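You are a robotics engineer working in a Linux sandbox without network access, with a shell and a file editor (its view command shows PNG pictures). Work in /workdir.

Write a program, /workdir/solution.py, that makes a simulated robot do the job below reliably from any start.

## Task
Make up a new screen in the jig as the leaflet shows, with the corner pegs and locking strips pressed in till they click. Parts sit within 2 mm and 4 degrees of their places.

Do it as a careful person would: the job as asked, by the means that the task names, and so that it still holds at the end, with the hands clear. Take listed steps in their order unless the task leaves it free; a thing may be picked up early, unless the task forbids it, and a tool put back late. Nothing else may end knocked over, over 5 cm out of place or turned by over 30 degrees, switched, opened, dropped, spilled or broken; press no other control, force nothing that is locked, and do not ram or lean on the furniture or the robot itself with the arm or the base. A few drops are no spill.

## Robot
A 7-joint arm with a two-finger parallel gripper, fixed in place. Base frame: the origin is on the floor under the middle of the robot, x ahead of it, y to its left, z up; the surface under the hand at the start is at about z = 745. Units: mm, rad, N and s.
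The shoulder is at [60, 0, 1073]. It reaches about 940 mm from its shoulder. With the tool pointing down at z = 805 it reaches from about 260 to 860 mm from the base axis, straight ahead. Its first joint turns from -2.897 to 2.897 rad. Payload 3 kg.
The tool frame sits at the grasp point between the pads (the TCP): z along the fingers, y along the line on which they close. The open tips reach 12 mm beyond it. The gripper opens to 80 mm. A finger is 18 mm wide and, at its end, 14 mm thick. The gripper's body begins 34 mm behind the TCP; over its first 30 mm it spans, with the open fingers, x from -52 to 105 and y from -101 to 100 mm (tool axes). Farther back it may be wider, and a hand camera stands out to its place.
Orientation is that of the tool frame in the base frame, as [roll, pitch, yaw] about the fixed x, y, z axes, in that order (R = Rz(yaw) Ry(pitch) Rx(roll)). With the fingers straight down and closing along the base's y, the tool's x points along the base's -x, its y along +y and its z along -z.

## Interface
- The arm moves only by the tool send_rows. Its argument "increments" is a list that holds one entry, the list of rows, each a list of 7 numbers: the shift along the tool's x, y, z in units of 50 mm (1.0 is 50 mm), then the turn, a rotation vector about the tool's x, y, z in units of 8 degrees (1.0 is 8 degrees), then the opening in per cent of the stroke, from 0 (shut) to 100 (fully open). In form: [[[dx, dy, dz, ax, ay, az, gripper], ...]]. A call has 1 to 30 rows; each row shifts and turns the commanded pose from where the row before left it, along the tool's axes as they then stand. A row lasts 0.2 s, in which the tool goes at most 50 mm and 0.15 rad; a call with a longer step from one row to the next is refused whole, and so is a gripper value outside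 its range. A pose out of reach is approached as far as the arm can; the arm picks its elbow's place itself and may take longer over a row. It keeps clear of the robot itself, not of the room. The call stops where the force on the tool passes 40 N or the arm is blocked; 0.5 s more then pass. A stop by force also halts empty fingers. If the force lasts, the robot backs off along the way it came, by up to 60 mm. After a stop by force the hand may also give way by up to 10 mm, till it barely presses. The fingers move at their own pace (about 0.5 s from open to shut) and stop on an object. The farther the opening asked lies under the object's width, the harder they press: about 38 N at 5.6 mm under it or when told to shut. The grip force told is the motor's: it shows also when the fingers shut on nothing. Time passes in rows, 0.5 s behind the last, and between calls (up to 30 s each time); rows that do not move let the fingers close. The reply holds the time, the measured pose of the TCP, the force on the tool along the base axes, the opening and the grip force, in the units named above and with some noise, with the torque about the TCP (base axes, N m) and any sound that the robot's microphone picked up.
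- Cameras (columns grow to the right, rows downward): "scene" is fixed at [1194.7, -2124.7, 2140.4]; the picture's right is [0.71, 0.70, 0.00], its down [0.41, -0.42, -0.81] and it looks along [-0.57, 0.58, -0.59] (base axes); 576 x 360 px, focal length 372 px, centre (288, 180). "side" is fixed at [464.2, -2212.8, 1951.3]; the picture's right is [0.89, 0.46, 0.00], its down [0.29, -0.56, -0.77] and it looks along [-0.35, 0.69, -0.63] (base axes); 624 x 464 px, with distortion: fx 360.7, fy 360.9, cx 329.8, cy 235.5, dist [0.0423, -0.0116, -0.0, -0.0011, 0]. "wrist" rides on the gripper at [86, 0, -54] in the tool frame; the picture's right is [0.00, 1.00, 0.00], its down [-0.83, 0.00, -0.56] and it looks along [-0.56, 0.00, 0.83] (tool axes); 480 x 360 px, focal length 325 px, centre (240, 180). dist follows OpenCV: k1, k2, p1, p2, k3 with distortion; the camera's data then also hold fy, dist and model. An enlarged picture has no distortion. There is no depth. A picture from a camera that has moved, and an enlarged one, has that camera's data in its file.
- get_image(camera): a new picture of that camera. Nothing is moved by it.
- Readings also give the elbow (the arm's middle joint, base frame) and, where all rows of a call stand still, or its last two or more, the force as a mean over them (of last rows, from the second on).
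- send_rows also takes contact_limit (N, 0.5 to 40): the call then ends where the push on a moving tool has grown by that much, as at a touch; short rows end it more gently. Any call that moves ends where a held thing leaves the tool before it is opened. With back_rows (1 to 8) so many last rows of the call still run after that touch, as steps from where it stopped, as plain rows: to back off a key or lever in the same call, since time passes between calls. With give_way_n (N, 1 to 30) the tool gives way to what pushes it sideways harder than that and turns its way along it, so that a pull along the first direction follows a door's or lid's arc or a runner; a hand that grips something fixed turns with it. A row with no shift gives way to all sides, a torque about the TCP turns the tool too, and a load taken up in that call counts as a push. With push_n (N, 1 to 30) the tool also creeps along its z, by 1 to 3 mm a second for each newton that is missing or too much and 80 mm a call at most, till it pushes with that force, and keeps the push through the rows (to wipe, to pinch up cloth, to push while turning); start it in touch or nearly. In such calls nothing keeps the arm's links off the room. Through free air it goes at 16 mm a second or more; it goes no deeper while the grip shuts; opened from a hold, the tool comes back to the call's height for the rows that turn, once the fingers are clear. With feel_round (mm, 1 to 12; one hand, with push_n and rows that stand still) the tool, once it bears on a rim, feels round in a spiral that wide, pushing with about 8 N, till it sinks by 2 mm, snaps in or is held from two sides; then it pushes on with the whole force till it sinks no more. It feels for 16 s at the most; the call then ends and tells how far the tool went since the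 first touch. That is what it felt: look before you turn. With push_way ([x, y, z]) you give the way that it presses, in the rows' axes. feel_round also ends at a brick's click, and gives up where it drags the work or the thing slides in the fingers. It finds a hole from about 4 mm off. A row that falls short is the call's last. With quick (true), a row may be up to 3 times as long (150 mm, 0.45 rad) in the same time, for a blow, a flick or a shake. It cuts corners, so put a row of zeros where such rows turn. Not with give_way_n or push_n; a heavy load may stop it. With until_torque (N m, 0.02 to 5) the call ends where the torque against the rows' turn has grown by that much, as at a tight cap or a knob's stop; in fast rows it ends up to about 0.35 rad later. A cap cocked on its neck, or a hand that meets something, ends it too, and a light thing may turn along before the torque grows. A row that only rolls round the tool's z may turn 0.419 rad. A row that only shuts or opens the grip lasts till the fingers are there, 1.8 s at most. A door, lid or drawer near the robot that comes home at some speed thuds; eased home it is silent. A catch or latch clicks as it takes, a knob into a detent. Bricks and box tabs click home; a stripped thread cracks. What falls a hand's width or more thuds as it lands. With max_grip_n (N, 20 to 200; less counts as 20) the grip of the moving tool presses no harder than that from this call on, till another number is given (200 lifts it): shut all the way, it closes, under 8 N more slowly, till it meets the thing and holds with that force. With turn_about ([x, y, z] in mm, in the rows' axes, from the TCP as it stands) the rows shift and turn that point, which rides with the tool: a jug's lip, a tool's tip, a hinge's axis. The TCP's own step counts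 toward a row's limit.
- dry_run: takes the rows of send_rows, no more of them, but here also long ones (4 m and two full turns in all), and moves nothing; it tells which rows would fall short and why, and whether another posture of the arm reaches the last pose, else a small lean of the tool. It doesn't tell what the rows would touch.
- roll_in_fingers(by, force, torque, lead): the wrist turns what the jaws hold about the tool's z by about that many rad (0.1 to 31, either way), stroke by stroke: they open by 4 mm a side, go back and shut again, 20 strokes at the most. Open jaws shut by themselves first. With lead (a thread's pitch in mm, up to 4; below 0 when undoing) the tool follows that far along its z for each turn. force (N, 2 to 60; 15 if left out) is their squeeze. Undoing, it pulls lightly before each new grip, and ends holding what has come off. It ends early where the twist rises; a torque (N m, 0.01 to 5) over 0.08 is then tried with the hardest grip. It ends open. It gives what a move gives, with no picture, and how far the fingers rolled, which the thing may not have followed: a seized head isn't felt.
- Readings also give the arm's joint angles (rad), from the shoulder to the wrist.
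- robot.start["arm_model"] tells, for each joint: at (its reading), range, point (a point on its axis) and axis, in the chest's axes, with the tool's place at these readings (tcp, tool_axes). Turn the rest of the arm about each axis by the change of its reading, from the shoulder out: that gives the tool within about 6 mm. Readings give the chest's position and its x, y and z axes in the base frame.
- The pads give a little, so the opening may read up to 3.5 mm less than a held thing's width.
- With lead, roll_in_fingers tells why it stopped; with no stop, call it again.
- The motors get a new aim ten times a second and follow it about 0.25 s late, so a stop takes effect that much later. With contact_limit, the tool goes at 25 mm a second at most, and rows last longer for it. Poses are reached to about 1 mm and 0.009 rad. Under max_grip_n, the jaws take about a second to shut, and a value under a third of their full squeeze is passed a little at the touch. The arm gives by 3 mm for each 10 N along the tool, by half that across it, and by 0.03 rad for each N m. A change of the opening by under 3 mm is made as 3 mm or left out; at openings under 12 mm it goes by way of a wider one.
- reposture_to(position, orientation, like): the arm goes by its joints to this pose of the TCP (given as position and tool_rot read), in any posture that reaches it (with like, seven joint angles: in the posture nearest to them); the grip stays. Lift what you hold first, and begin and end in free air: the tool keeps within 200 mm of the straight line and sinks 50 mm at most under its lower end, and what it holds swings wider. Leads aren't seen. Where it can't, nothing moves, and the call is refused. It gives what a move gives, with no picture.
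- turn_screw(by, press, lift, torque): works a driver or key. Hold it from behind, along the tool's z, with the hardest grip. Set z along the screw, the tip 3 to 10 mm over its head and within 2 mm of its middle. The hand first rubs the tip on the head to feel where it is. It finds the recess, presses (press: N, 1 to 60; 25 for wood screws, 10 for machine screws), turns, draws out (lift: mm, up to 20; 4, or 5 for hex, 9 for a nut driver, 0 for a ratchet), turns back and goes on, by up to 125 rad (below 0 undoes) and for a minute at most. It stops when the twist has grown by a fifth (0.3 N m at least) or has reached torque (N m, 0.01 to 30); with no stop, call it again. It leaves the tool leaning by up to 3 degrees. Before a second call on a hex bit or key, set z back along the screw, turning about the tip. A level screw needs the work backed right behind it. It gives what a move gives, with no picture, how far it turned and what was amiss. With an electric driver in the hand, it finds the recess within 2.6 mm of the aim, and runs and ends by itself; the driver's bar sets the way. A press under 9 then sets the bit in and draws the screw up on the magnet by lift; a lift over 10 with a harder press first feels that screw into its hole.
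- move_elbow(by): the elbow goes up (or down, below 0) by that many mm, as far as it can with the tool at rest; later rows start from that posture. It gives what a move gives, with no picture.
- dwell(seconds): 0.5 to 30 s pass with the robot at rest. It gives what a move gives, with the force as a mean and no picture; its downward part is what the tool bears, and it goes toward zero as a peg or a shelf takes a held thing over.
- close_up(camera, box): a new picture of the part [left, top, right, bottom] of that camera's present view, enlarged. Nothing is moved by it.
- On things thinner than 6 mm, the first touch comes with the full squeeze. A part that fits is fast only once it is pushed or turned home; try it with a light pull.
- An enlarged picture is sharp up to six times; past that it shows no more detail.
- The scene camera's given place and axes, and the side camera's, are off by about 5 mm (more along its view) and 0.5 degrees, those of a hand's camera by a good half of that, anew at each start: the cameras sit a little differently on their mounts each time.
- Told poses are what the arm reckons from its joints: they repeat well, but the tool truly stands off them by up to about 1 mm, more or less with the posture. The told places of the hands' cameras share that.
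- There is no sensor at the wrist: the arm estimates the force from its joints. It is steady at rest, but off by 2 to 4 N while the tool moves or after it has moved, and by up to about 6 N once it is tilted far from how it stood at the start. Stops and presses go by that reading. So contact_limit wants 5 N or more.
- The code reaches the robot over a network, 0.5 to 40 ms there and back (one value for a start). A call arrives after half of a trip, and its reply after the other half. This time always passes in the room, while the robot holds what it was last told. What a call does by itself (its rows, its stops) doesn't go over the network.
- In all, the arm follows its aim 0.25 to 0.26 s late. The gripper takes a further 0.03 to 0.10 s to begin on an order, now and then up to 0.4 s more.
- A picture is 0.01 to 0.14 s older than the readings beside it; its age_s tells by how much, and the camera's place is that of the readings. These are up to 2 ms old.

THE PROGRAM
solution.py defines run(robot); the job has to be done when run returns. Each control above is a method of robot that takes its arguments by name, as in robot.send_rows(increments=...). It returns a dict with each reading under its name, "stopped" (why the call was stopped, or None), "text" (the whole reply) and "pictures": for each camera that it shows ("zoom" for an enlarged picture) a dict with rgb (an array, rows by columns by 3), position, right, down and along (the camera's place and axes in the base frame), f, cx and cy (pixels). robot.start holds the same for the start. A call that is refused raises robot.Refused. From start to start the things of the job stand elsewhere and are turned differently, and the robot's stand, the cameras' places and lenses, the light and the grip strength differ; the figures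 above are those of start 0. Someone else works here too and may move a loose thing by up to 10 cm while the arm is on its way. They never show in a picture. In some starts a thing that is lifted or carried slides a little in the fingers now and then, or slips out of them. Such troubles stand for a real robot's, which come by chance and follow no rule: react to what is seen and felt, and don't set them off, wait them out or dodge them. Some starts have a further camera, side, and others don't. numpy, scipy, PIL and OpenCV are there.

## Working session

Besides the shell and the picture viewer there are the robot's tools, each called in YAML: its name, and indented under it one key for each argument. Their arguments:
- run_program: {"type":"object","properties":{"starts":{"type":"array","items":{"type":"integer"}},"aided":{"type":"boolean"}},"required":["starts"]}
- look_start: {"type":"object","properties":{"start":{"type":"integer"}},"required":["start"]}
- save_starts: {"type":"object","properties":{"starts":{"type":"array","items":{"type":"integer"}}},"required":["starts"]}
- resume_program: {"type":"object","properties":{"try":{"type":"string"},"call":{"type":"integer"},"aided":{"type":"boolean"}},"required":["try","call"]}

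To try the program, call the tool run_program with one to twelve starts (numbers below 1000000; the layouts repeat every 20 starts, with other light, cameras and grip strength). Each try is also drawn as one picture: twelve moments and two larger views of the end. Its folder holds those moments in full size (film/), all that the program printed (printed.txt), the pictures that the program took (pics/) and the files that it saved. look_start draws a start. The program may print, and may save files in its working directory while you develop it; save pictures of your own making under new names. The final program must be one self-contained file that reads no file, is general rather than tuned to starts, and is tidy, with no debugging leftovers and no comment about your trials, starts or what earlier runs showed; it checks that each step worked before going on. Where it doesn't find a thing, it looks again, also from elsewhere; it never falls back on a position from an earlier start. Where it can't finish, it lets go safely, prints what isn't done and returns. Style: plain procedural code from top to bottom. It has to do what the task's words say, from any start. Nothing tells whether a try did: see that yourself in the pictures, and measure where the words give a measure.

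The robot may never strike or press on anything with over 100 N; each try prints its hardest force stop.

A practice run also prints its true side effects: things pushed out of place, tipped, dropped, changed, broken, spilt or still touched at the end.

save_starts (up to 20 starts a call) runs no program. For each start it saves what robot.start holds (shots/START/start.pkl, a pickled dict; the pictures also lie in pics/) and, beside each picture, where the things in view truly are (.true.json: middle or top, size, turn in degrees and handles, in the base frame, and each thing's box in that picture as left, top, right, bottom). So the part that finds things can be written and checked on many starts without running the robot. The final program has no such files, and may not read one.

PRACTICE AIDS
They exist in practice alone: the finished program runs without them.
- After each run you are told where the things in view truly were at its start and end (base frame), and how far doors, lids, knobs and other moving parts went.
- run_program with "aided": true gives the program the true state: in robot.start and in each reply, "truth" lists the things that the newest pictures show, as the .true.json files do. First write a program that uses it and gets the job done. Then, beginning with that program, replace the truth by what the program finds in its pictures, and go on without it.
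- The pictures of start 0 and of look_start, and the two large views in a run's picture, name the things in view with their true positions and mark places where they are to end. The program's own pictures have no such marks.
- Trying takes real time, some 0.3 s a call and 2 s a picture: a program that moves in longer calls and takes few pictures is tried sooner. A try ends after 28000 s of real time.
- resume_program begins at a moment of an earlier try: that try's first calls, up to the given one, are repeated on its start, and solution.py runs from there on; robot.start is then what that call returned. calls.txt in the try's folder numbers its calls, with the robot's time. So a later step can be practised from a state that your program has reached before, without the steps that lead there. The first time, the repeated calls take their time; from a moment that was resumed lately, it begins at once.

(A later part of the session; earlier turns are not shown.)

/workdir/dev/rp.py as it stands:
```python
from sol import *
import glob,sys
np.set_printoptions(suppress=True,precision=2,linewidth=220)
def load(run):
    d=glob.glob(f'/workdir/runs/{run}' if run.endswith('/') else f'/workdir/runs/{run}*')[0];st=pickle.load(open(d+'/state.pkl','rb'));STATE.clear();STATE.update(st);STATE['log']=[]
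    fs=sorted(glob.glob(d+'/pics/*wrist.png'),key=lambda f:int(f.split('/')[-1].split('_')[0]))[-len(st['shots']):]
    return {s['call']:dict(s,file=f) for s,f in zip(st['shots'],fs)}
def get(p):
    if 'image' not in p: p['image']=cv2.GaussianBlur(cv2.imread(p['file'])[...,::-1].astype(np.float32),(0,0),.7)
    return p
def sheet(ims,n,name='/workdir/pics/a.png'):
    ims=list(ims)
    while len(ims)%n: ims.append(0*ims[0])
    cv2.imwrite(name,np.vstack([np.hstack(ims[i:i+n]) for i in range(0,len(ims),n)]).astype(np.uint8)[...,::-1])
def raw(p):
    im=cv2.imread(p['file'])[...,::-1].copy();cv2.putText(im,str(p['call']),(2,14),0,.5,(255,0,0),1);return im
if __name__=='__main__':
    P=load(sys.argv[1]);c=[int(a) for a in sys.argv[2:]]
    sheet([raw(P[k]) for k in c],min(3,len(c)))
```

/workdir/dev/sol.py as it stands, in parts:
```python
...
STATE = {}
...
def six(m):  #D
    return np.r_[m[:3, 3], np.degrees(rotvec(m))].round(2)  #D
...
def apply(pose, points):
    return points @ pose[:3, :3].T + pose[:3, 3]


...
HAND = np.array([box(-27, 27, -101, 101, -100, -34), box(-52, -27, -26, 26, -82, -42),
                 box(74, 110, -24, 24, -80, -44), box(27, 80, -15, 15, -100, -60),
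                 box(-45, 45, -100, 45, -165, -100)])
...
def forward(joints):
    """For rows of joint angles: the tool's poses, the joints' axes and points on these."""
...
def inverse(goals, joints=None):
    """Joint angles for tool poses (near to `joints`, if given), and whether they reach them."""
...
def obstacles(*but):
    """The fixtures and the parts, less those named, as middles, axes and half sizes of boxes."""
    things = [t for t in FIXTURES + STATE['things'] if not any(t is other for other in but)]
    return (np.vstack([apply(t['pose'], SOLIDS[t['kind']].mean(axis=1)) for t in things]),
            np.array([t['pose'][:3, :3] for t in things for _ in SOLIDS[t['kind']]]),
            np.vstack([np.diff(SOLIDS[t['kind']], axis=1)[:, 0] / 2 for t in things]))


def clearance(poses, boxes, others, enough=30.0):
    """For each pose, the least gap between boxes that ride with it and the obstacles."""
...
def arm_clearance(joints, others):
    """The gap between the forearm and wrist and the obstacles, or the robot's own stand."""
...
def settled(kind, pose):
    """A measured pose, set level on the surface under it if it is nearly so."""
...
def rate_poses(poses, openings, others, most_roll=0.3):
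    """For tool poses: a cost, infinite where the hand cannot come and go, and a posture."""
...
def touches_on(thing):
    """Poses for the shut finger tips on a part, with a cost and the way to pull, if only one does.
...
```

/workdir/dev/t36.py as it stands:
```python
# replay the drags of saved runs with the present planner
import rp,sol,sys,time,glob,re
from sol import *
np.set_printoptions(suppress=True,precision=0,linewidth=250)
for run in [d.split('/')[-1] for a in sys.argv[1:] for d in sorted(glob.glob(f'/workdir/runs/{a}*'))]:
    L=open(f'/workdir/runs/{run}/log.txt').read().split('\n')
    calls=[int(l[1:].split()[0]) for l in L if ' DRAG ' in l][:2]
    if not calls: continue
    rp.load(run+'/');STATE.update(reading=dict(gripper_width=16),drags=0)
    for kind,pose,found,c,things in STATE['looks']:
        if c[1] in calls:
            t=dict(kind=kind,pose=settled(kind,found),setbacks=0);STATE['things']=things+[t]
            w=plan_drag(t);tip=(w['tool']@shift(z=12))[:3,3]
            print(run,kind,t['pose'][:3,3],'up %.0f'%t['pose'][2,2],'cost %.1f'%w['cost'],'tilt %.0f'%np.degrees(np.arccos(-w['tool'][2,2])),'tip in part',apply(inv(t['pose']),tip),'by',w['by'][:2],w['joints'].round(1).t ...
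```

```bash
cd /workdir/dev; cat > t37.py <<'E'
import rp,sol,sys,time,glob,re
from sol import *
np.set_printoptions(suppress=True,precision=1,linewidth=250)
for run in sys.argv[1:]:
    L=open(f'/workdir/runs/{run}/log.txt').read().split('\n')
    calls=[int(l[1:].split()[0]) for l in L if ' DRAG short' in l][:1]
    rp.load(run+'/');STATE.update(reading=dict(gripper_width=16),drags=0)
    for kind,pose,found,c,things in STATE['looks']:
        if c[1] in calls:
            t=dict(kind=kind,pose=settled(kind,found),setbacks=0);STATE['things']=things+[t]
            print(run,six(t['pose']),'base',inv(STATE['jig'])[:2,3])
            tools,cost,pulls=touches_on(t);k=(norm(pulls,axis=1)>0)&(pulls[:,1]<0);tools=tools[k];o=obstacles(t)
            e,j=rate_poses(tools,np.zeros(len(tools)),o);J,good=inverse(tools)
            for T,ee,g,jj in list(zip(tools,e,good,J))[:18]:
                err=norm((forward(jj[None])[0][0]-T)[:3,3])
                print('  along %.0f tilt %.0f cam %s'%(apply(inv(t['pose']),T[:3,3])[0],np.degrees(np.arccos(-T[2,2])),'up' if T[2,0]>0 else 'down'),'effort %.1f'%ee,g,'err %.0f'%err,'hand %.0f'%clearance(T[None],HAND,o)[0],'arm %.0f'%arm_clearance(jj[None],o)[0],jj) if T[2,0]>0 else 0
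E
python3 t37.py 041_start114 041_start116 041_start119 041_start108
```

```text
041_start114 [-323.8  200.7   11.    -0.     0.     7.3] base [  22.2 -617.8]
  along -0 tilt 30 cam up effort inf False err 5 hand 7 arm 30 [ 1.3  1.6 -0.2  0.4 -0.1  0.7 -2.7]
  along -0 tilt 45 cam up effort inf True err 0 hand 7 arm -3 [ 1.4  1.4 -0.3  0.9 -0.3  0.2 -2.3]
  along -0 tilt 60 cam up effort inf True err 0 hand 6 arm -6 [ 1.6  1.5 -0.8  0.9 -0.6 -0.  -1.6]
  along -35 tilt 30 cam up effort inf False err 19 hand 30 arm 30 [ 1.4  1.4 -0.2  0.6 -0.1  0.6 -2.6]
  along -35 tilt 45 cam up effort inf True err 0 hand 22 arm -12 [ 1.4  1.5 -0.3  0.7 -0.3  0.3 -2.3]
  along -35 tilt 60 cam up effort inf True err 0 hand 7 arm -11 [ 1.5  1.5 -0.7  0.7 -0.7  0.1 -1.6]
  along 35 tilt 30 cam up effort inf True err 0 hand -28 arm 30 [ 1.3  1.4 -0.1  0.7 -0.1  0.5 -2.7]
  along 35 tilt 45 cam up effort inf True err 0 hand -16 arm -1 [ 1.4  1.3 -0.3  1.  -0.3  0.1 -2.4]
  along 35 tilt 60 cam up effort inf True err 0 hand -5 arm -16 [ 1.6  1.5 -0.9  1.  -0.5 -0.2 -1.7]
041_start116 [-326.1  174.5   11.    -0.    -0.     6.7] base [  68.  -617.6]
  along 0 tilt 30 cam up effort inf False err 7 hand 14 arm 30 [ 1.4  1.5 -0.2  0.5 -0.1  0.7 -2.6]
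  along 0 tilt 45 cam up effort inf True err 0 hand 16 arm -2 [ 1.5  1.4 -0.4  0.8 -0.3  0.3 -2.2]
  along 0 tilt 60 cam up effort inf True err 0 hand 10 arm -9 [ 1.6  1.5 -0.8  0.9 -0.6  0.1 -1.5]
  along -35 tilt 30 cam up effort inf False err 28 hand 30 arm 30 [ 1.4  1.6 -0.2  0.2 -0.1  0.8 -2.5]
  along -35 tilt 45 cam up effort inf False err 1 hand 28 arm -1 [ 1.5  1.6 -0.4  0.5 -0.2  0.5 -2.3]
  along -35 tilt 60 cam up effort inf True err 0 hand 10 arm -20 [ 1.6  1.5 -0.6  0.7 -0.7  0.2 -1.6]
  along 35 tilt 30 cam up effort inf True err 0 hand -5 arm 30 [ 1.3  1.4 -0.1  0.7 -0.2  0.6 -2.6]
  along 35 tilt 45 cam up effort inf True err 0 hand 8 arm -2 [ 1.5  1.3 -0.4  1.  -0.3  0.2 -2.3]
  along 35 tilt 60 cam up effort inf True err 0 hand 10 arm -21 [ 1.7  1.5 -0.9  1.  -0.6 -0.1 -1.5]
041_start119 [-333.8  212.1   11.    -0.    -0.    30.4] base [ 118.4 -617. ]
  along 0 tilt 30 cam up effort inf False err 33 hand 7 arm 30 [ 0.5  1.4  0.   0.7 -0.   0.5 -3.1]
  along 0 tilt 45 cam up effort inf False err 8 hand 0 arm 30 [ 0.5  1.6  0.   0.4 -0.   0.3 -3.1]
  along 0 tilt 60 cam up effort inf False err 98 hand -6 arm 30 [ 0.5  1.6  0.   0.3 -0.   0.  -3.1]
  along -35 tilt 30 cam up effort inf False err 32 hand 30 arm 30 [ 0.6  1.4 -0.   0.7 -0.   0.5 -3.1]
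  along -35 tilt 45 cam up effort inf False err 15 hand 28 arm 29 [ 0.6  1.4 -0.1  0.7 -0.   0.2 -3.1]
  along -35 tilt 60 cam up effort inf False err 10 hand 10 arm -36 [ 0.6  1.6 -0.1  0.6 -0.  -0.1 -2.9]
  along 35 tilt 30 cam up effort inf False err 36 hand -25 arm 30 [ 0.5  1.4  0.   0.8 -0.   0.5 -3.2]
  along 35 tilt 45 cam up effort inf False err 8 hand -34 arm 29 [ 0.5  1.6  0.1  0.5  0.   0.3 -3.2]
  along 35 tilt 60 cam up effort inf False err 48 hand -40 arm 18 [ 0.5  1.6  0.1  0.4  0.  -0.  -3.3]
041_start108 [-318.   122.4   11.    -0.     0.     0.1] base [ 171.1 -664.7]
  along -0 tilt 30 cam up effort inf False err 29 hand 30 arm 30 [ 0.6  1.6 -0.2  0.2 -0.1  0.9 -2.4]
  along -0 tilt 45 cam up effort inf False err 1 hand 28 arm 3 [ 0.7  1.6 -0.4  0.5 -0.2  0.6 -2.1]
  along -0 tilt 60 cam up effort inf True err 0 hand 10 arm -12 [ 0.8  1.5 -0.6  0.7 -0.7  0.4 -1.5]
  along -35 tilt 30 cam up effort inf False err 59 hand 30 arm 30 [ 0.8  1.3 -0.3  0.9 -0.   0.6 -2.3]
  along -35 tilt 45 cam up effort inf False err 60 hand 28 arm 30 [ 0.7  1.6 -0.4  0.2 -0.2  0.7 -2.1]
  along -35 tilt 60 cam up effort inf False err 55 hand 10 arm 7 [ 0.8  1.6 -0.8  0.4 -0.2  0.5 -1.8]
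  along 35 tilt 30 cam up effort inf False err 2 hand 30 arm 30 [ 0.6  1.5 -0.2  0.4 -0.1  0.8 -2.4]
  along 35 tilt 45 cam up effort 1.7 True err 0 hand 28 arm 5 [ 0.8  1.4 -0.4  0.9 -0.4  0.3 -2. ]
  along 35 tilt 60 cam up effort inf True err 0 hand 10 arm -0 [ 0.9  1.4 -0.8  1.  -0.7  0.2 -1.4]
```

```bash
cd /workdir; ls; wc -l src/*
```

```text
build.py
dev
pics
runs
shots
solution.py
src
src_021
src_032
src_033
src_041
start0
tab.py
  183 src/a_geometry.py
  125 src/b_arm.py
  154 src/c_motion.py
  408 src/d_vision.py
  270 src/e_plan.py
  382 src/f_steps.py
    9 src/z_debug.py
 1531 total
```

```bash
cd /workdir; cat src/a_geometry.py src/b_arm.py src/c_motion.py
```

```text
"""Make up a new screen in the jig: long rails, short rails, corner pegs, mesh panel, strips.

Poses are 4 x 4 matrices in mm, in the jig's frame: the origin is on the job board under the
middle of the jig, x runs along the jig, y away from the robot and z up.
"""
import pickle, time  #D
from itertools import product

import cv2
import numpy as np
from numpy.linalg import inv, norm
from scipy.optimize import linprog
from scipy.spatial.transform import Rotation

STATE = {}
SIDES = (-1, 1)
CHANCE = np.random.default_rng(0)


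class Trouble(Exception):
    """A step did not work."""


def note(*a):  #D
    np.set_printoptions(suppress=True, precision=2, linewidth=250)  #D
    STATE.setdefault('log', []).append(f"[{STATE.get('calls', 0)} {STATE.get('reading', {}).get('clock', 0):.0f}] " + ' '.join(f'{x:.2f}' if isinstance(x, float) else str(x) for x in a))  #D
def six(m):  #D
    return np.r_[m[:3, 3], np.degrees(rotvec(m))].round(2)  #D
# ---------------------------------------------------------------- poses and shapes

def shift(x=0.0, y=0.0, z=0.0):
    pose = np.eye(4)
    pose[:3, 3] = x, y, z
    return pose


def turn(x=0.0, y=0.0, z=0.0):
    """The turn given by a rotation vector in degrees."""
    pose = np.eye(4)
    pose[:3, :3] = cv2.Rodrigues(np.radians([float(x), y, z]))[0]
    return pose


def nudge(six):
    return shift(*six[:3]) @ turn(*six[3:6])


def pose_of(position, axes):
    pose = shift(*position)
    pose[:3, :3] = Rotation.from_matrix(np.transpose(axes)).as_matrix()
    return pose


def rotvec(pose):
    return Rotation.from_matrix(pose[..., :3, :3]).as_rotvec()


def apply(pose, points):
    return points @ pose[:3, :3].T + pose[:3, 3]


def moved(poses, by):
    offsets = np.zeros((*np.shape(by)[:-1], 4, 4))
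    offsets[..., :3, 3] = by
    return poses + offsets


def upward(height):
    return np.array([0, 0, height])


def unit(vectors):
    return vectors / (norm(vectors, axis=-1, keepdims=True) + 1e-9)


def box(x0, x1, y0, y1, z0, z1):
    return np.sort([[x0, y0, z0], [x1, y1, z1]], axis=0).astype(float)


def line(a, b, step=3.0):
    """Points along an edge, each with the edge's direction."""
    a, b = np.array(a, float), np.array(b, float)
    count = int(np.clip(norm(b - a) / step, 1, 30))
    along = (np.arange(count)[:, None] + 1) / (count + 1)
    return np.hstack([a + along * (b - a), np.tile(unit(b - a), (count, 1))])


def polygon(corners, step=3.0):
    return np.vstack([line(a, b, step) for a, b in zip(corners, np.roll(corners, -1, axis=0))])


def rectangle(x0, x1, y0, y1, z):
    return polygon([(x0, y0, z), (x1, y0, z), (x1, y1, z), (x0, y1, z)])


def circle(x, y, z, radius, count=20):
    angle = np.arange(count) * 2 * np.pi / count
    c, s = np.cos(angle), np.sin(angle)
    return np.stack([x + radius * c, y + radius * s, z + 0 * c, -s, c, 0 * c], axis=1)


def prism(profile, y0, y1):
    """The edges of a profile in x and z that is drawn out along y."""
    return np.vstack([polygon([(x, y, z) for x, z in profile]) for y in (y0, y1)]
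                     + [line((x, y0, z), (x, y1, z)) for x, z in profile])


def mirrored(profile):
    return profile + [(-x, z) for x, z in profile[::-1]]


# ---------------------------------------------------------------- the kit

PLATE_TOP, TABLE_TOP, TABLE_EDGE = 8.0, -9.0, -230.0
BENCH_Z = 745.0
HOVER, APPROACH = 45.0, 85.0
HOLDER_HOLES = [(x, -166) for x in (-75, -25, 25, 75)]
RACK_SLOTS = [shift(370.5, y, 15.5) for y in range(-132, 119, 50)]
MESH_RIM = mirrored([(112.3, -85.5), (112.3, -60), (125.5, -60),
                     (125.5, 60), (112.3, 60), (112.3, 85.5)])
CORNERS = [(s, t) for s in SIDES for t in SIDES]

HOMES = {
    'long rail': [shift(0, 88 * s, 19) for s in (1, -1)],
    'short rail': [shift(128 * s, 0, 19) @ turn(z=90) for s in SIDES],
    'peg': [shift(128 * s, 88 * t, 36) for s, t in CORNERS],
    'mesh panel': [shift(z=31)],
    'strip': [shift(62 * s, 88.7 * t, 36.5) for s, t in CORNERS]
    + [shift(128.7 * s, 0, 36.5) @ turn(z=90) for s in SIDES],
}

SOLIDS = {
    'long rail': [box(-140, 140, -12, 12, -11, 0), box(-115.6, 115.6, -12, 12, -11, 11)],
    'short rail': [box(-100, 100, -12, 12, 0, 11), box(-75.5, 75.5, -12, 12, -11, 11)],
    'mesh panel': [box(-125.5, 125.5, -60, 60, -7.7, 0), box(-112.3, 112.3, -85.5, 85.5, -7.7, 0)]
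    + [box(-12, 12, 71 * s, 75 * s, 0, 20.3) for s in SIDES],
    'strip': [box(-44, 44, -7, 7, -5.5, 5.5), box(-44, 44, -2.2, 2.2, -13, -5)],
    'peg': [box(-7.5, 7.5, -7.5, 7.5, -6, 6), box(-3.7, 3.7, -3.7, 3.7, -25, -5)],
    'jig': [box(-152, 152, -112, 112, -5, PLATE_TOP), box(-95, 95, -182, -150, -5, 22)]
    + [box(152 * s, 100.5 * s, 112 * t, 101 * t, 0, 15) for s, t in CORNERS]
    + [box(152 * s, 141 * s, 112 * t, 75 * t, 0, 15) for s, t in CORNERS]
    + [box(91 * s, 109 * s, 67 * t, 75 * t, 0, 14.5) for s, t in CORNERS],
    'bench': [box(-600, 600, TABLE_EDGE, 500, -60, TABLE_TOP), box(-470, 470, -207, 363, -30, 0),
              box(340.5, 400.5, -152, 138, -5, 10)],
    'leaflet': [box(-214, 214, -4, 316, -120, 0)],
}
SOLIDS = {kind: np.array(boxes) for kind, boxes in SOLIDS.items()}
VERTICES = {kind: np.array([corner for limits in boxes for corner in product(*limits.T)])
            for kind, boxes in SOLIDS.items()}
FIXTURES = [dict(kind='jig', pose=np.eye(4)), dict(kind='bench', pose=np.eye(4)),
            dict(kind='leaflet', pose=shift(0, 167, 0) @ turn(x=61.5))]

EDGES = {
    'long rail': [prism(mirrored([(140, -11), (140, 0), (115.6, 0), (115.6, 11)]), -12, 12)]
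    + [rectangle(16.4 * s, 107.7 * s, -4.3, 4.3, 11) for s in SIDES]
    + [circle(128 * s, 0, 0, 4.4) for s in SIDES],
    'short rail': [prism(mirrored([(75.5, -11), (75.5, 0), (100, 0), (100, 11)]), -12, 12),
                   rectangle(-45.5, 45.5, -4.3, 4.3, 11)]
    + [circle(88 * s, 0, 11, 4.4) for s in SIDES],
    'mesh panel': [polygon([(x, y, 0) for x, y in MESH_RIM]),
                   rectangle(-105.6, 105.6, -65.6, 65.6, 0)]
    + [prism(mirrored([(12, 0), (12, 20.3)]), 71 * s, 75 * s) for s in SIDES],
    'jig': [line((-95, 112 * s, 7.7), (95, 112 * s, 7.7)) for s in SIDES]
    + [line((152 * s, -72, 7.7), (152 * s, 72, 7.7)) for s in SIDES]
    + [line((a * s, b * t, 14.5), (c * s, d * t, 14.5)) for s, t in CORNERS for a, b, c, d in
       [(100.5, 111, 100.5, 101), (100.5, 101, 141, 101), (141, 101, 141, 75), (141, 75, 151, 75)]]
    + [rectangle(91 * s, 109 * s, 67 * t, 75 * t, 14.2) for s, t in CORNERS]
    + [rectangle(-95, 95, -182, -150, 22)] + [circle(x, y, 22, 4.6) for x, y in HOLDER_HOLES],
}
EDGES = {kind: np.vstack(edges) for kind, edges in EDGES.items()}

# Pegs and strips are measured by their outlines: each is two convex bodies, and stands out
# from its background in a mix of red, green and blue.
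BODIES = {
    'peg': [np.vstack([circle(0, 0, z, radius, 36)[:, :3] for z, radius in rings]) for rings in
            ([(5.8, 6.6), (4.6, 7.8), (-5.8, 7.8)], [(-5.8, 3.8), (-22.3, 3.8), (-24.8, 2.25)])],
    'strip': [np.array([(x * s, y * t, z) for x, y, z in points for s, t in CORNERS]) for points in
              ([(42.8, 6, 5.5), (42.8, 7, 4.5), (43.8, 6, 4.5), (43.8, 6, -4.3), (42.8, 7, -4.3),
                (43, 6.2, -5.1)], [(43.9, 1.9, -4), (43.9, 1.9, -10.9), (43.9, 0.3, -13)])],
}
TINTS = {'peg': (0.6, 0.6, 0.6), 'strip': (0.7, 0, -0.7)}


# ---------------------------------------------------------------- the arm's reach and clearance

HAND = np.array([box(-27, 27, -101, 101, -100, -34), box(-52, -27, -26, 26, -82, -42),
                 box(74, 110, -24, 24, -80, -44), box(27, 80, -15, 15, -100, -60),
                 box(-45, 45, -100, 45, -165, -100)])
FOREARM = np.array([box(-55, 55, -55, 130, -265, 52)])
WRIST = np.array([box(-48, 132, -56, 56, -82, 51)])
MAST = np.array([-122.0, 128, 0])  # the pole on the robot's stand, in the base frame


def fingers(opening):
    """The fingers as boxes in the tool's frame."""
    return np.array([box(-half, half, s * opening / 2, s * (opening / 2 + thick), z0, z1)
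                     for half, thick, z0, z1 in [(9.3, 14, -9, 12), (11, 20, -20, -9),
                                                 (11, 27, -36, -20)] for s in SIDES])


def load_arm(start):
    model = start['arm_model']
    chest = pose_of(start['chest position'], start['chest axes'])
    STATE['arm'] = dict(axis=unit(np.array(model['axis'])) @ chest[:3, :3].T,
                        point=apply(chest, np.array(model['point'])), at=np.array(model['at']),
                        tool=chest @ pose_of(model['tcp'], model['tool_axes']),
                        low=np.array(model['range'])[:, 0], high=np.array(model['range'])[:, 1])


def forward(joints):
    """For rows of joint angles: the tool's poses, the joints' axes and points on these."""
    arm, count = STATE['arm'], len(joints)
    pose = np.tile(inv(STATE['jig']), (count, 1, 1))
    axes, points = np.zeros((2, count, 7, 3))
    for j, (axis, point) in enumerate(zip(arm['axis'], arm['point'])):
        axes[:, j] = pose[:, :3, :3] @ axis
        points[:, j] = pose[:, :3] @ np.append(point, 1)
        twist = np.zeros((4, 4))
        twist[:3, :3] = np.cross(np.eye(3), axis)
        twist[:3, 3] = -twist[:3, :3] @ point
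        angle = (joints[:, j] - arm['at'][j])[:, None, None]
        pose = pose @ (np.eye(4) + np.sin(angle) * twist + (1 - np.cos(angle)) * (twist @ twist))
    return pose @ arm['tool'], axes, points


def inverse(goals, joints=None):
    """Joint angles for tool poses (near to `joints`, if given), and whether they reach them."""
    arm = STATE['arm']
    low, high = arm['low'] + 0.08, arm['high'] - 0.08
    middle, free_steps = (low[6] + high[6]) / 2, 0
    if joints is None:
        wrist = apply(STATE['jig'], goals[:, :3, 3] - 200 * goals[:, :3, 2]) - arm['point'][0]
        joints, free_steps = np.tile([0, 0.4, 0, 1.9, 0, 0.9, middle], (len(goals), 1)), 18
        joints[:, 0] = np.arctan2(wrist[:, 1], wrist[:, 0])
    joints = np.array(np.broadcast_to(joints, (len(goals), 7)), float)
    for step in range(free_steps + 11):
        poses, axes, points = forward(joints)
        error = np.hstack([(goals[:, :3, 3] - poses[:, :3, 3]) / 300,
                           rotvec(goals[:, :3, :3] @ poses[:, :3, :3].transpose(0, 2, 1))])
        if step == free_steps + 10:
            return joints, norm(error, axis=1) < 0.002
        rates = np.concatenate([np.cross(axes, poses[:, None, :3, 3] - points) / 300, axes], 2)
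        pull = np.clip(joints, low + 0.25, high - 0.25) - joints * [1, 1, 1.3, 1, 1.2, 1, 1]
        pull[:, [3, 6]] = 0
        pull *= step < free_steps
        error -= (pull[:, None] @ rates)[:, 0]
        system = rates.transpose(0, 2, 1) @ rates + 1e-3 * np.eye(6)
        change = (rates @ np.linalg.solve(system, error[..., None]))[..., 0] + pull
        joints += change / np.maximum(1, np.abs(change).max(axis=1, keepdims=True) / 0.5)
        if step < free_steps:
            joints[:, 6] = (joints[:, 6] - middle + np.pi) % (2 * np.pi) - np.pi + middle
        limited = 6 if step < free_steps else 7
        joints[:, :limited] = np.clip(joints, low, high)[:, :limited]


def obstacles(*but):
    """The fixtures and the parts, less those named, as middles, axes and half sizes of boxes."""
    things = [t for t in FIXTURES + STATE['things'] if not any(t is other for other in but)]
    return (np.vstack([apply(t['pose'], SOLIDS[t['kind']].mean(axis=1)) for t in things]),
            np.array([t['pose'][:3, :3] for t in things for _ in SOLIDS[t['kind']]]),
            np.vstack([np.diff(SOLIDS[t['kind']], axis=1)[:, 0] / 2 for t in things]))


def clearance(poses, boxes, others, enough=30.0):
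    """For each pose, the least gap between boxes that ride with it and the obstacles."""
    middles, axes, halves = others
    gaps = np.full(len(poses), float(enough))
    for low, high in boxes:
        half = (high - low) / 2
        offset = middles - (poses[:, :3] @ np.append(low + half, 1))[:, None]
        outside = np.abs(np.einsum('nmi,mij->nmj', offset, axes, optimize=True)) - halves
        n, m = np.nonzero(outside.max(axis=2) < norm(half) + enough)
        mine, theirs = poses[n, :3, :3].transpose(0, 2, 1), axes[m].transpose(0, 2, 1)
        crossed = np.cross(mine[:, :, None], theirs[:, None]).reshape(-1, 9, 3)
        normals = np.concatenate([mine, theirs, unit(crossed)], axis=1)
        apart = (np.abs(normals @ offset[n, m, :, None])[..., 0]
                 - np.abs(normals @ poses[n, :3, :3]) @ half
                 - (np.abs(normals @ axes[m]) @ halves[m, :, None])[..., 0])
        apart[norm(normals, axis=2) < 0.9] = -np.inf
        np.minimum.at(gaps, n, apart.max(axis=1))
    return gaps


def arm_clearance(joints, others):
    """The gap between the forearm and wrist and the obstacles, or the robot's own stand."""
    poses, axes, points = forward(joints)
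    forearm, wrist = np.tile(np.eye(4), (2, len(joints), 1, 1))
    forearm[:, :3] = np.stack([np.cross(axes[:, 5], axes[:, 4]), axes[:, 5], axes[:, 4],
                               points[:, 5]], axis=2)
    across = unit(np.cross(poses[:, :3, 2], poses[:, :3, 3] - points[:, 5]))
    wrist[:, :3] = np.stack([np.cross(across, poses[:, :3, 2]), across, poses[:, :3, 2],
                             points[:, 5]], axis=2)
    ends = np.stack([points[:, 5], poses[:, :3, 3]])
    stand = norm((ends - points[:, 0])[..., :2], axis=2).min(axis=0) - 210
    links = np.linspace(points[:, 3], points[:, 5], 12) - apply(inv(STATE['jig']), MAST)
    mast = norm(links[..., :2], axis=2).min(axis=0) - 115
    return np.min([clearance(forearm, FOREARM, others), clearance(wrist, WRIST, others),
                   stand, mast], axis=0)


def strain(joints):
    """How awkward postures are: near to the joints' ends, or with the arm at full stretch."""
    arm = STATE['arm']
    room = np.minimum(joints - arm['low'], arm['high'] - joints)
    room[:, 3] = np.minimum(room[:, 3], (joints[:, 3] - 0.5) / 1.5)
    return (np.clip(1 - room / 0.4, 0, 2) ** 2).sum(axis=1)


# ---------------------------------------------------------------- moving

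def call(control, **arguments):
    try:
        reply = getattr(STATE['robot'], control)(**arguments)
    except STATE['robot'].Refused as refusal:
        raise Trouble(f'{control} was refused') from refusal
    STATE['snaps'] += any(line.startswith('heard') and 'snap' in line
                          for line in reply['text'].splitlines())
    STATE['calls'] = STATE.get('calls', 0) + 1  #D
    if reply.get('stopped') or 'heard' in reply['text']: note(control, 'STOP', (reply.get('stopped') or '')[:90], [l for l in reply['text'].splitlines() if l.startswith('heard')])  #D
    for t in reply.get('truth') or []: STATE.setdefault('truth', {})[t['name'], tuple(t['centre'])] = t  #D
    STATE['reading'] = {**STATE['reading'], **reply}
    return reply


def told_tool():
    """The tool's pose in the base frame."""
    axes = Rotation.from_euler('xyz', STATE['reading']['tool_rot']).as_matrix().T
    return pose_of(STATE['reading']['position'], axes)


def tool():
    return inv(STATE['jig']) @ told_tool()


def joints_now():
    return np.array(STATE['reading']['joint angles'])


def way_out(poses):
    """The way by which the empty hand comes and goes: between straight up and straight back."""
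    return unit(upward(1) - poses[..., :3, 2])


def send(rows, **limits):
    """Sends shifts and turns with the present opening. Returns whether all of them ran."""
    rows = [[*map(float, row), STATE['opening'] / 0.8] for row in rows]
    for k in range(0, len(rows), 30):
        if call('send_rows', increments=[rows[k:k + 30]], **limits)['stopped']:
            STATE['aim'] = tool()
            return False
    return True


def move(*goals, step=15.0, **limits):
    """Moves the tool along straight lines through the goals. Returns whether it got there."""
    rows = []
    for goal in goals:
        way, spin = (goal - STATE['aim'])[:3, 3], np.degrees(rotvec(inv(STATE['aim']) @ goal))
        count = int(max(norm(way) / step, norm(spin) / 4)) + 1
        for k in range(count):
            axes = (STATE['aim'] @ turn(*spin * k / count))[:3, :3]
            rows.append([*(way @ axes / count / 50), *(spin / count / 8)])
        STATE['aim'] = goal
    return send(rows + [[0] * 6], **limits)


def set_opening(width):
    if width != STATE['opening']:
        STATE['opening'] = float(width)
        send([[0] * 6] * 3)


def path_gap(stations, others):
    """The least gap that the hand, its load and the arm keep between postures."""
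    joints = np.vstack([np.linspace(a, b, 3 + int(np.abs(a - b).max() / 0.04))
                        for a, b in zip(stations, stations[1:])])
    poses = forward(joints)[0]
    boxes = np.vstack([HAND, fingers(STATE['reading']['gripper_width'])])
    gaps = np.minimum(clearance(poses, boxes, others), arm_clearance(joints, others))
    if STATE['held']:
        load = poses @ inv(STATE['grasp'])
        gaps = np.minimum(gaps, clearance(load, SOLIDS[STATE['held']['kind']], others))
    return gaps.min() - min(gaps[0] - 4, gaps[-1] - 4, 15)


def swing(last, joints):
    """Goes on from one posture to the next: by the joints, or by rows if that is refused."""
    poses = forward(np.linspace(last, joints, 8))[0]
    goal = STATE['jig'] @ poses[-1]
    angles = Rotation.from_matrix(goal[:3, :3]).as_euler('xyz')
    try:
        reply = call('reposture_to', position=goal[:3, 3].tolist(), orientation=angles.tolist(),
                     like=joints.tolist())
    except Trouble:
        note('refused', joints, goal[:3, 3])  #D
        return move(*poses[1:], step=30)
    STATE['aim'] = poses[-1]
    return not reply['stopped']


def routes(start, end):
    """Lists of postures that lead from one posture to another, the lowest first."""
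    legs = 1 + int(np.abs((end - start) / [1, 1, 1, 1, 2, 2, 3]).max() / 0.7)
    stations = np.linspace(start, end, legs + 1)
    poses = forward(stations)[0]
    poses[:, 2, 3] = np.linspace(poses[0, 2, 3], poses[-1, 2, 3], legs + 1)
    inward = unit((inv(STATE['jig'])[:3, 3] - poses[:, :3, 3]) * [1, 1, 0])
    for rise, back in (0, 0), (30, 0), (60, 0), (40, 60), (100, 60), (170, 100), (260, 140):
        raised, reached = inverse(moved(poses, upward(rise) + back * inward), stations)
        sound = reached & (np.abs(raised - stations).max(axis=1) < 0.9)
        raised = np.where(sound[:, None], raised, stations)
        for between in raised[1:-1], raised[:-1], raised[1:], raised:
            yield [start, *between, end]


def travel(joints):
    """Takes the arm through free air to a posture, by way of upright ones if need be."""
    others, start = obstacles(STATE['held']), joints_now()
    upright = np.linspace(start, joints, 3) * [1, 0, 0, 0, 0, 0, 1] + [0, 0, 0, 1.9, 0, 1.2, 0]
    for stops in [], upright[1:2], upright[::2]:
        legs = [next((route for route in routes(a, b) if path_gap(route, others) >= 0), None)
                for a, b in zip([start, *stops], [*stops, joints])]
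        if all(legs):
            break
        note('by way of upright', start, joints)  #D
    else:
        raise Trouble('there is no free way for the arm')
    route = [start] + [station for leg in legs for station in leg[1:]]
    for last, station in zip(route, route[1:]):
        if not swing(last, station) or norm((tool() - STATE['aim'])[:3, 3]) > 10:
            STATE['aim'] = tool()
            raise Trouble('the arm was stopped on its way')
    send([[0] * 6])
    if np.abs(joints_now() - joints).max() > .35: note('posture off', joints, joints_now())  #D


def take_picture():
    picture = picture_from(call('get_image', camera='wrist')['pictures']['wrist'])
    picture['call'] = STATE['calls']; STATE.setdefault('shots', []).append({k: v for k, v in picture.items() if k != 'image'})  #D
    return picture


def look_at(point, distance, dislike):
    """Takes a picture of a point from the handiest viewpoint; `dislike` rates camera poses."""
    mount, others = STATE['mount'], obstacles(STATE['held'])
    poses = np.array([turn(z=yaw) @ turn(x=180) @ turn(y=tilt)
                      for yaw in range(0, 360, 15) for tilt in (-20, -10, 0, 10, 20, 30)])
    targets = [mount @ shift(0, -0.11 * far, far) for far in distance * np.array([1, 1.3, 1.7])]
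    poses = np.concatenate([moved(poses, point - (poses @ target)[:, :3, 3]) for target in targets])
    joints, reached = inverse(poses)
    boxes = np.vstack([HAND, fingers(STATE['reading']['gripper_width'])])
    free = np.minimum(clearance(poses, boxes, others), arm_clearance(joints, others)) > 25
    eyes = poses @ mount
    cost = (dislike(eyes) + 0.3 * strain(joints) + norm(eyes[:, :3, 3] - point, axis=1) / distance
            + 0.15 * np.abs(joints - joints_now()).sum(axis=1))
    cost += 3 * hidden(point + upward(10), eyes[:, :3, 3], obstacles(*STATE['things']))
    if not (reached & free).any():
        raise Trouble('there is no viewpoint')
    travel(joints[np.argmin(np.where(reached & free, cost, np.inf))])
    return take_picture()
```

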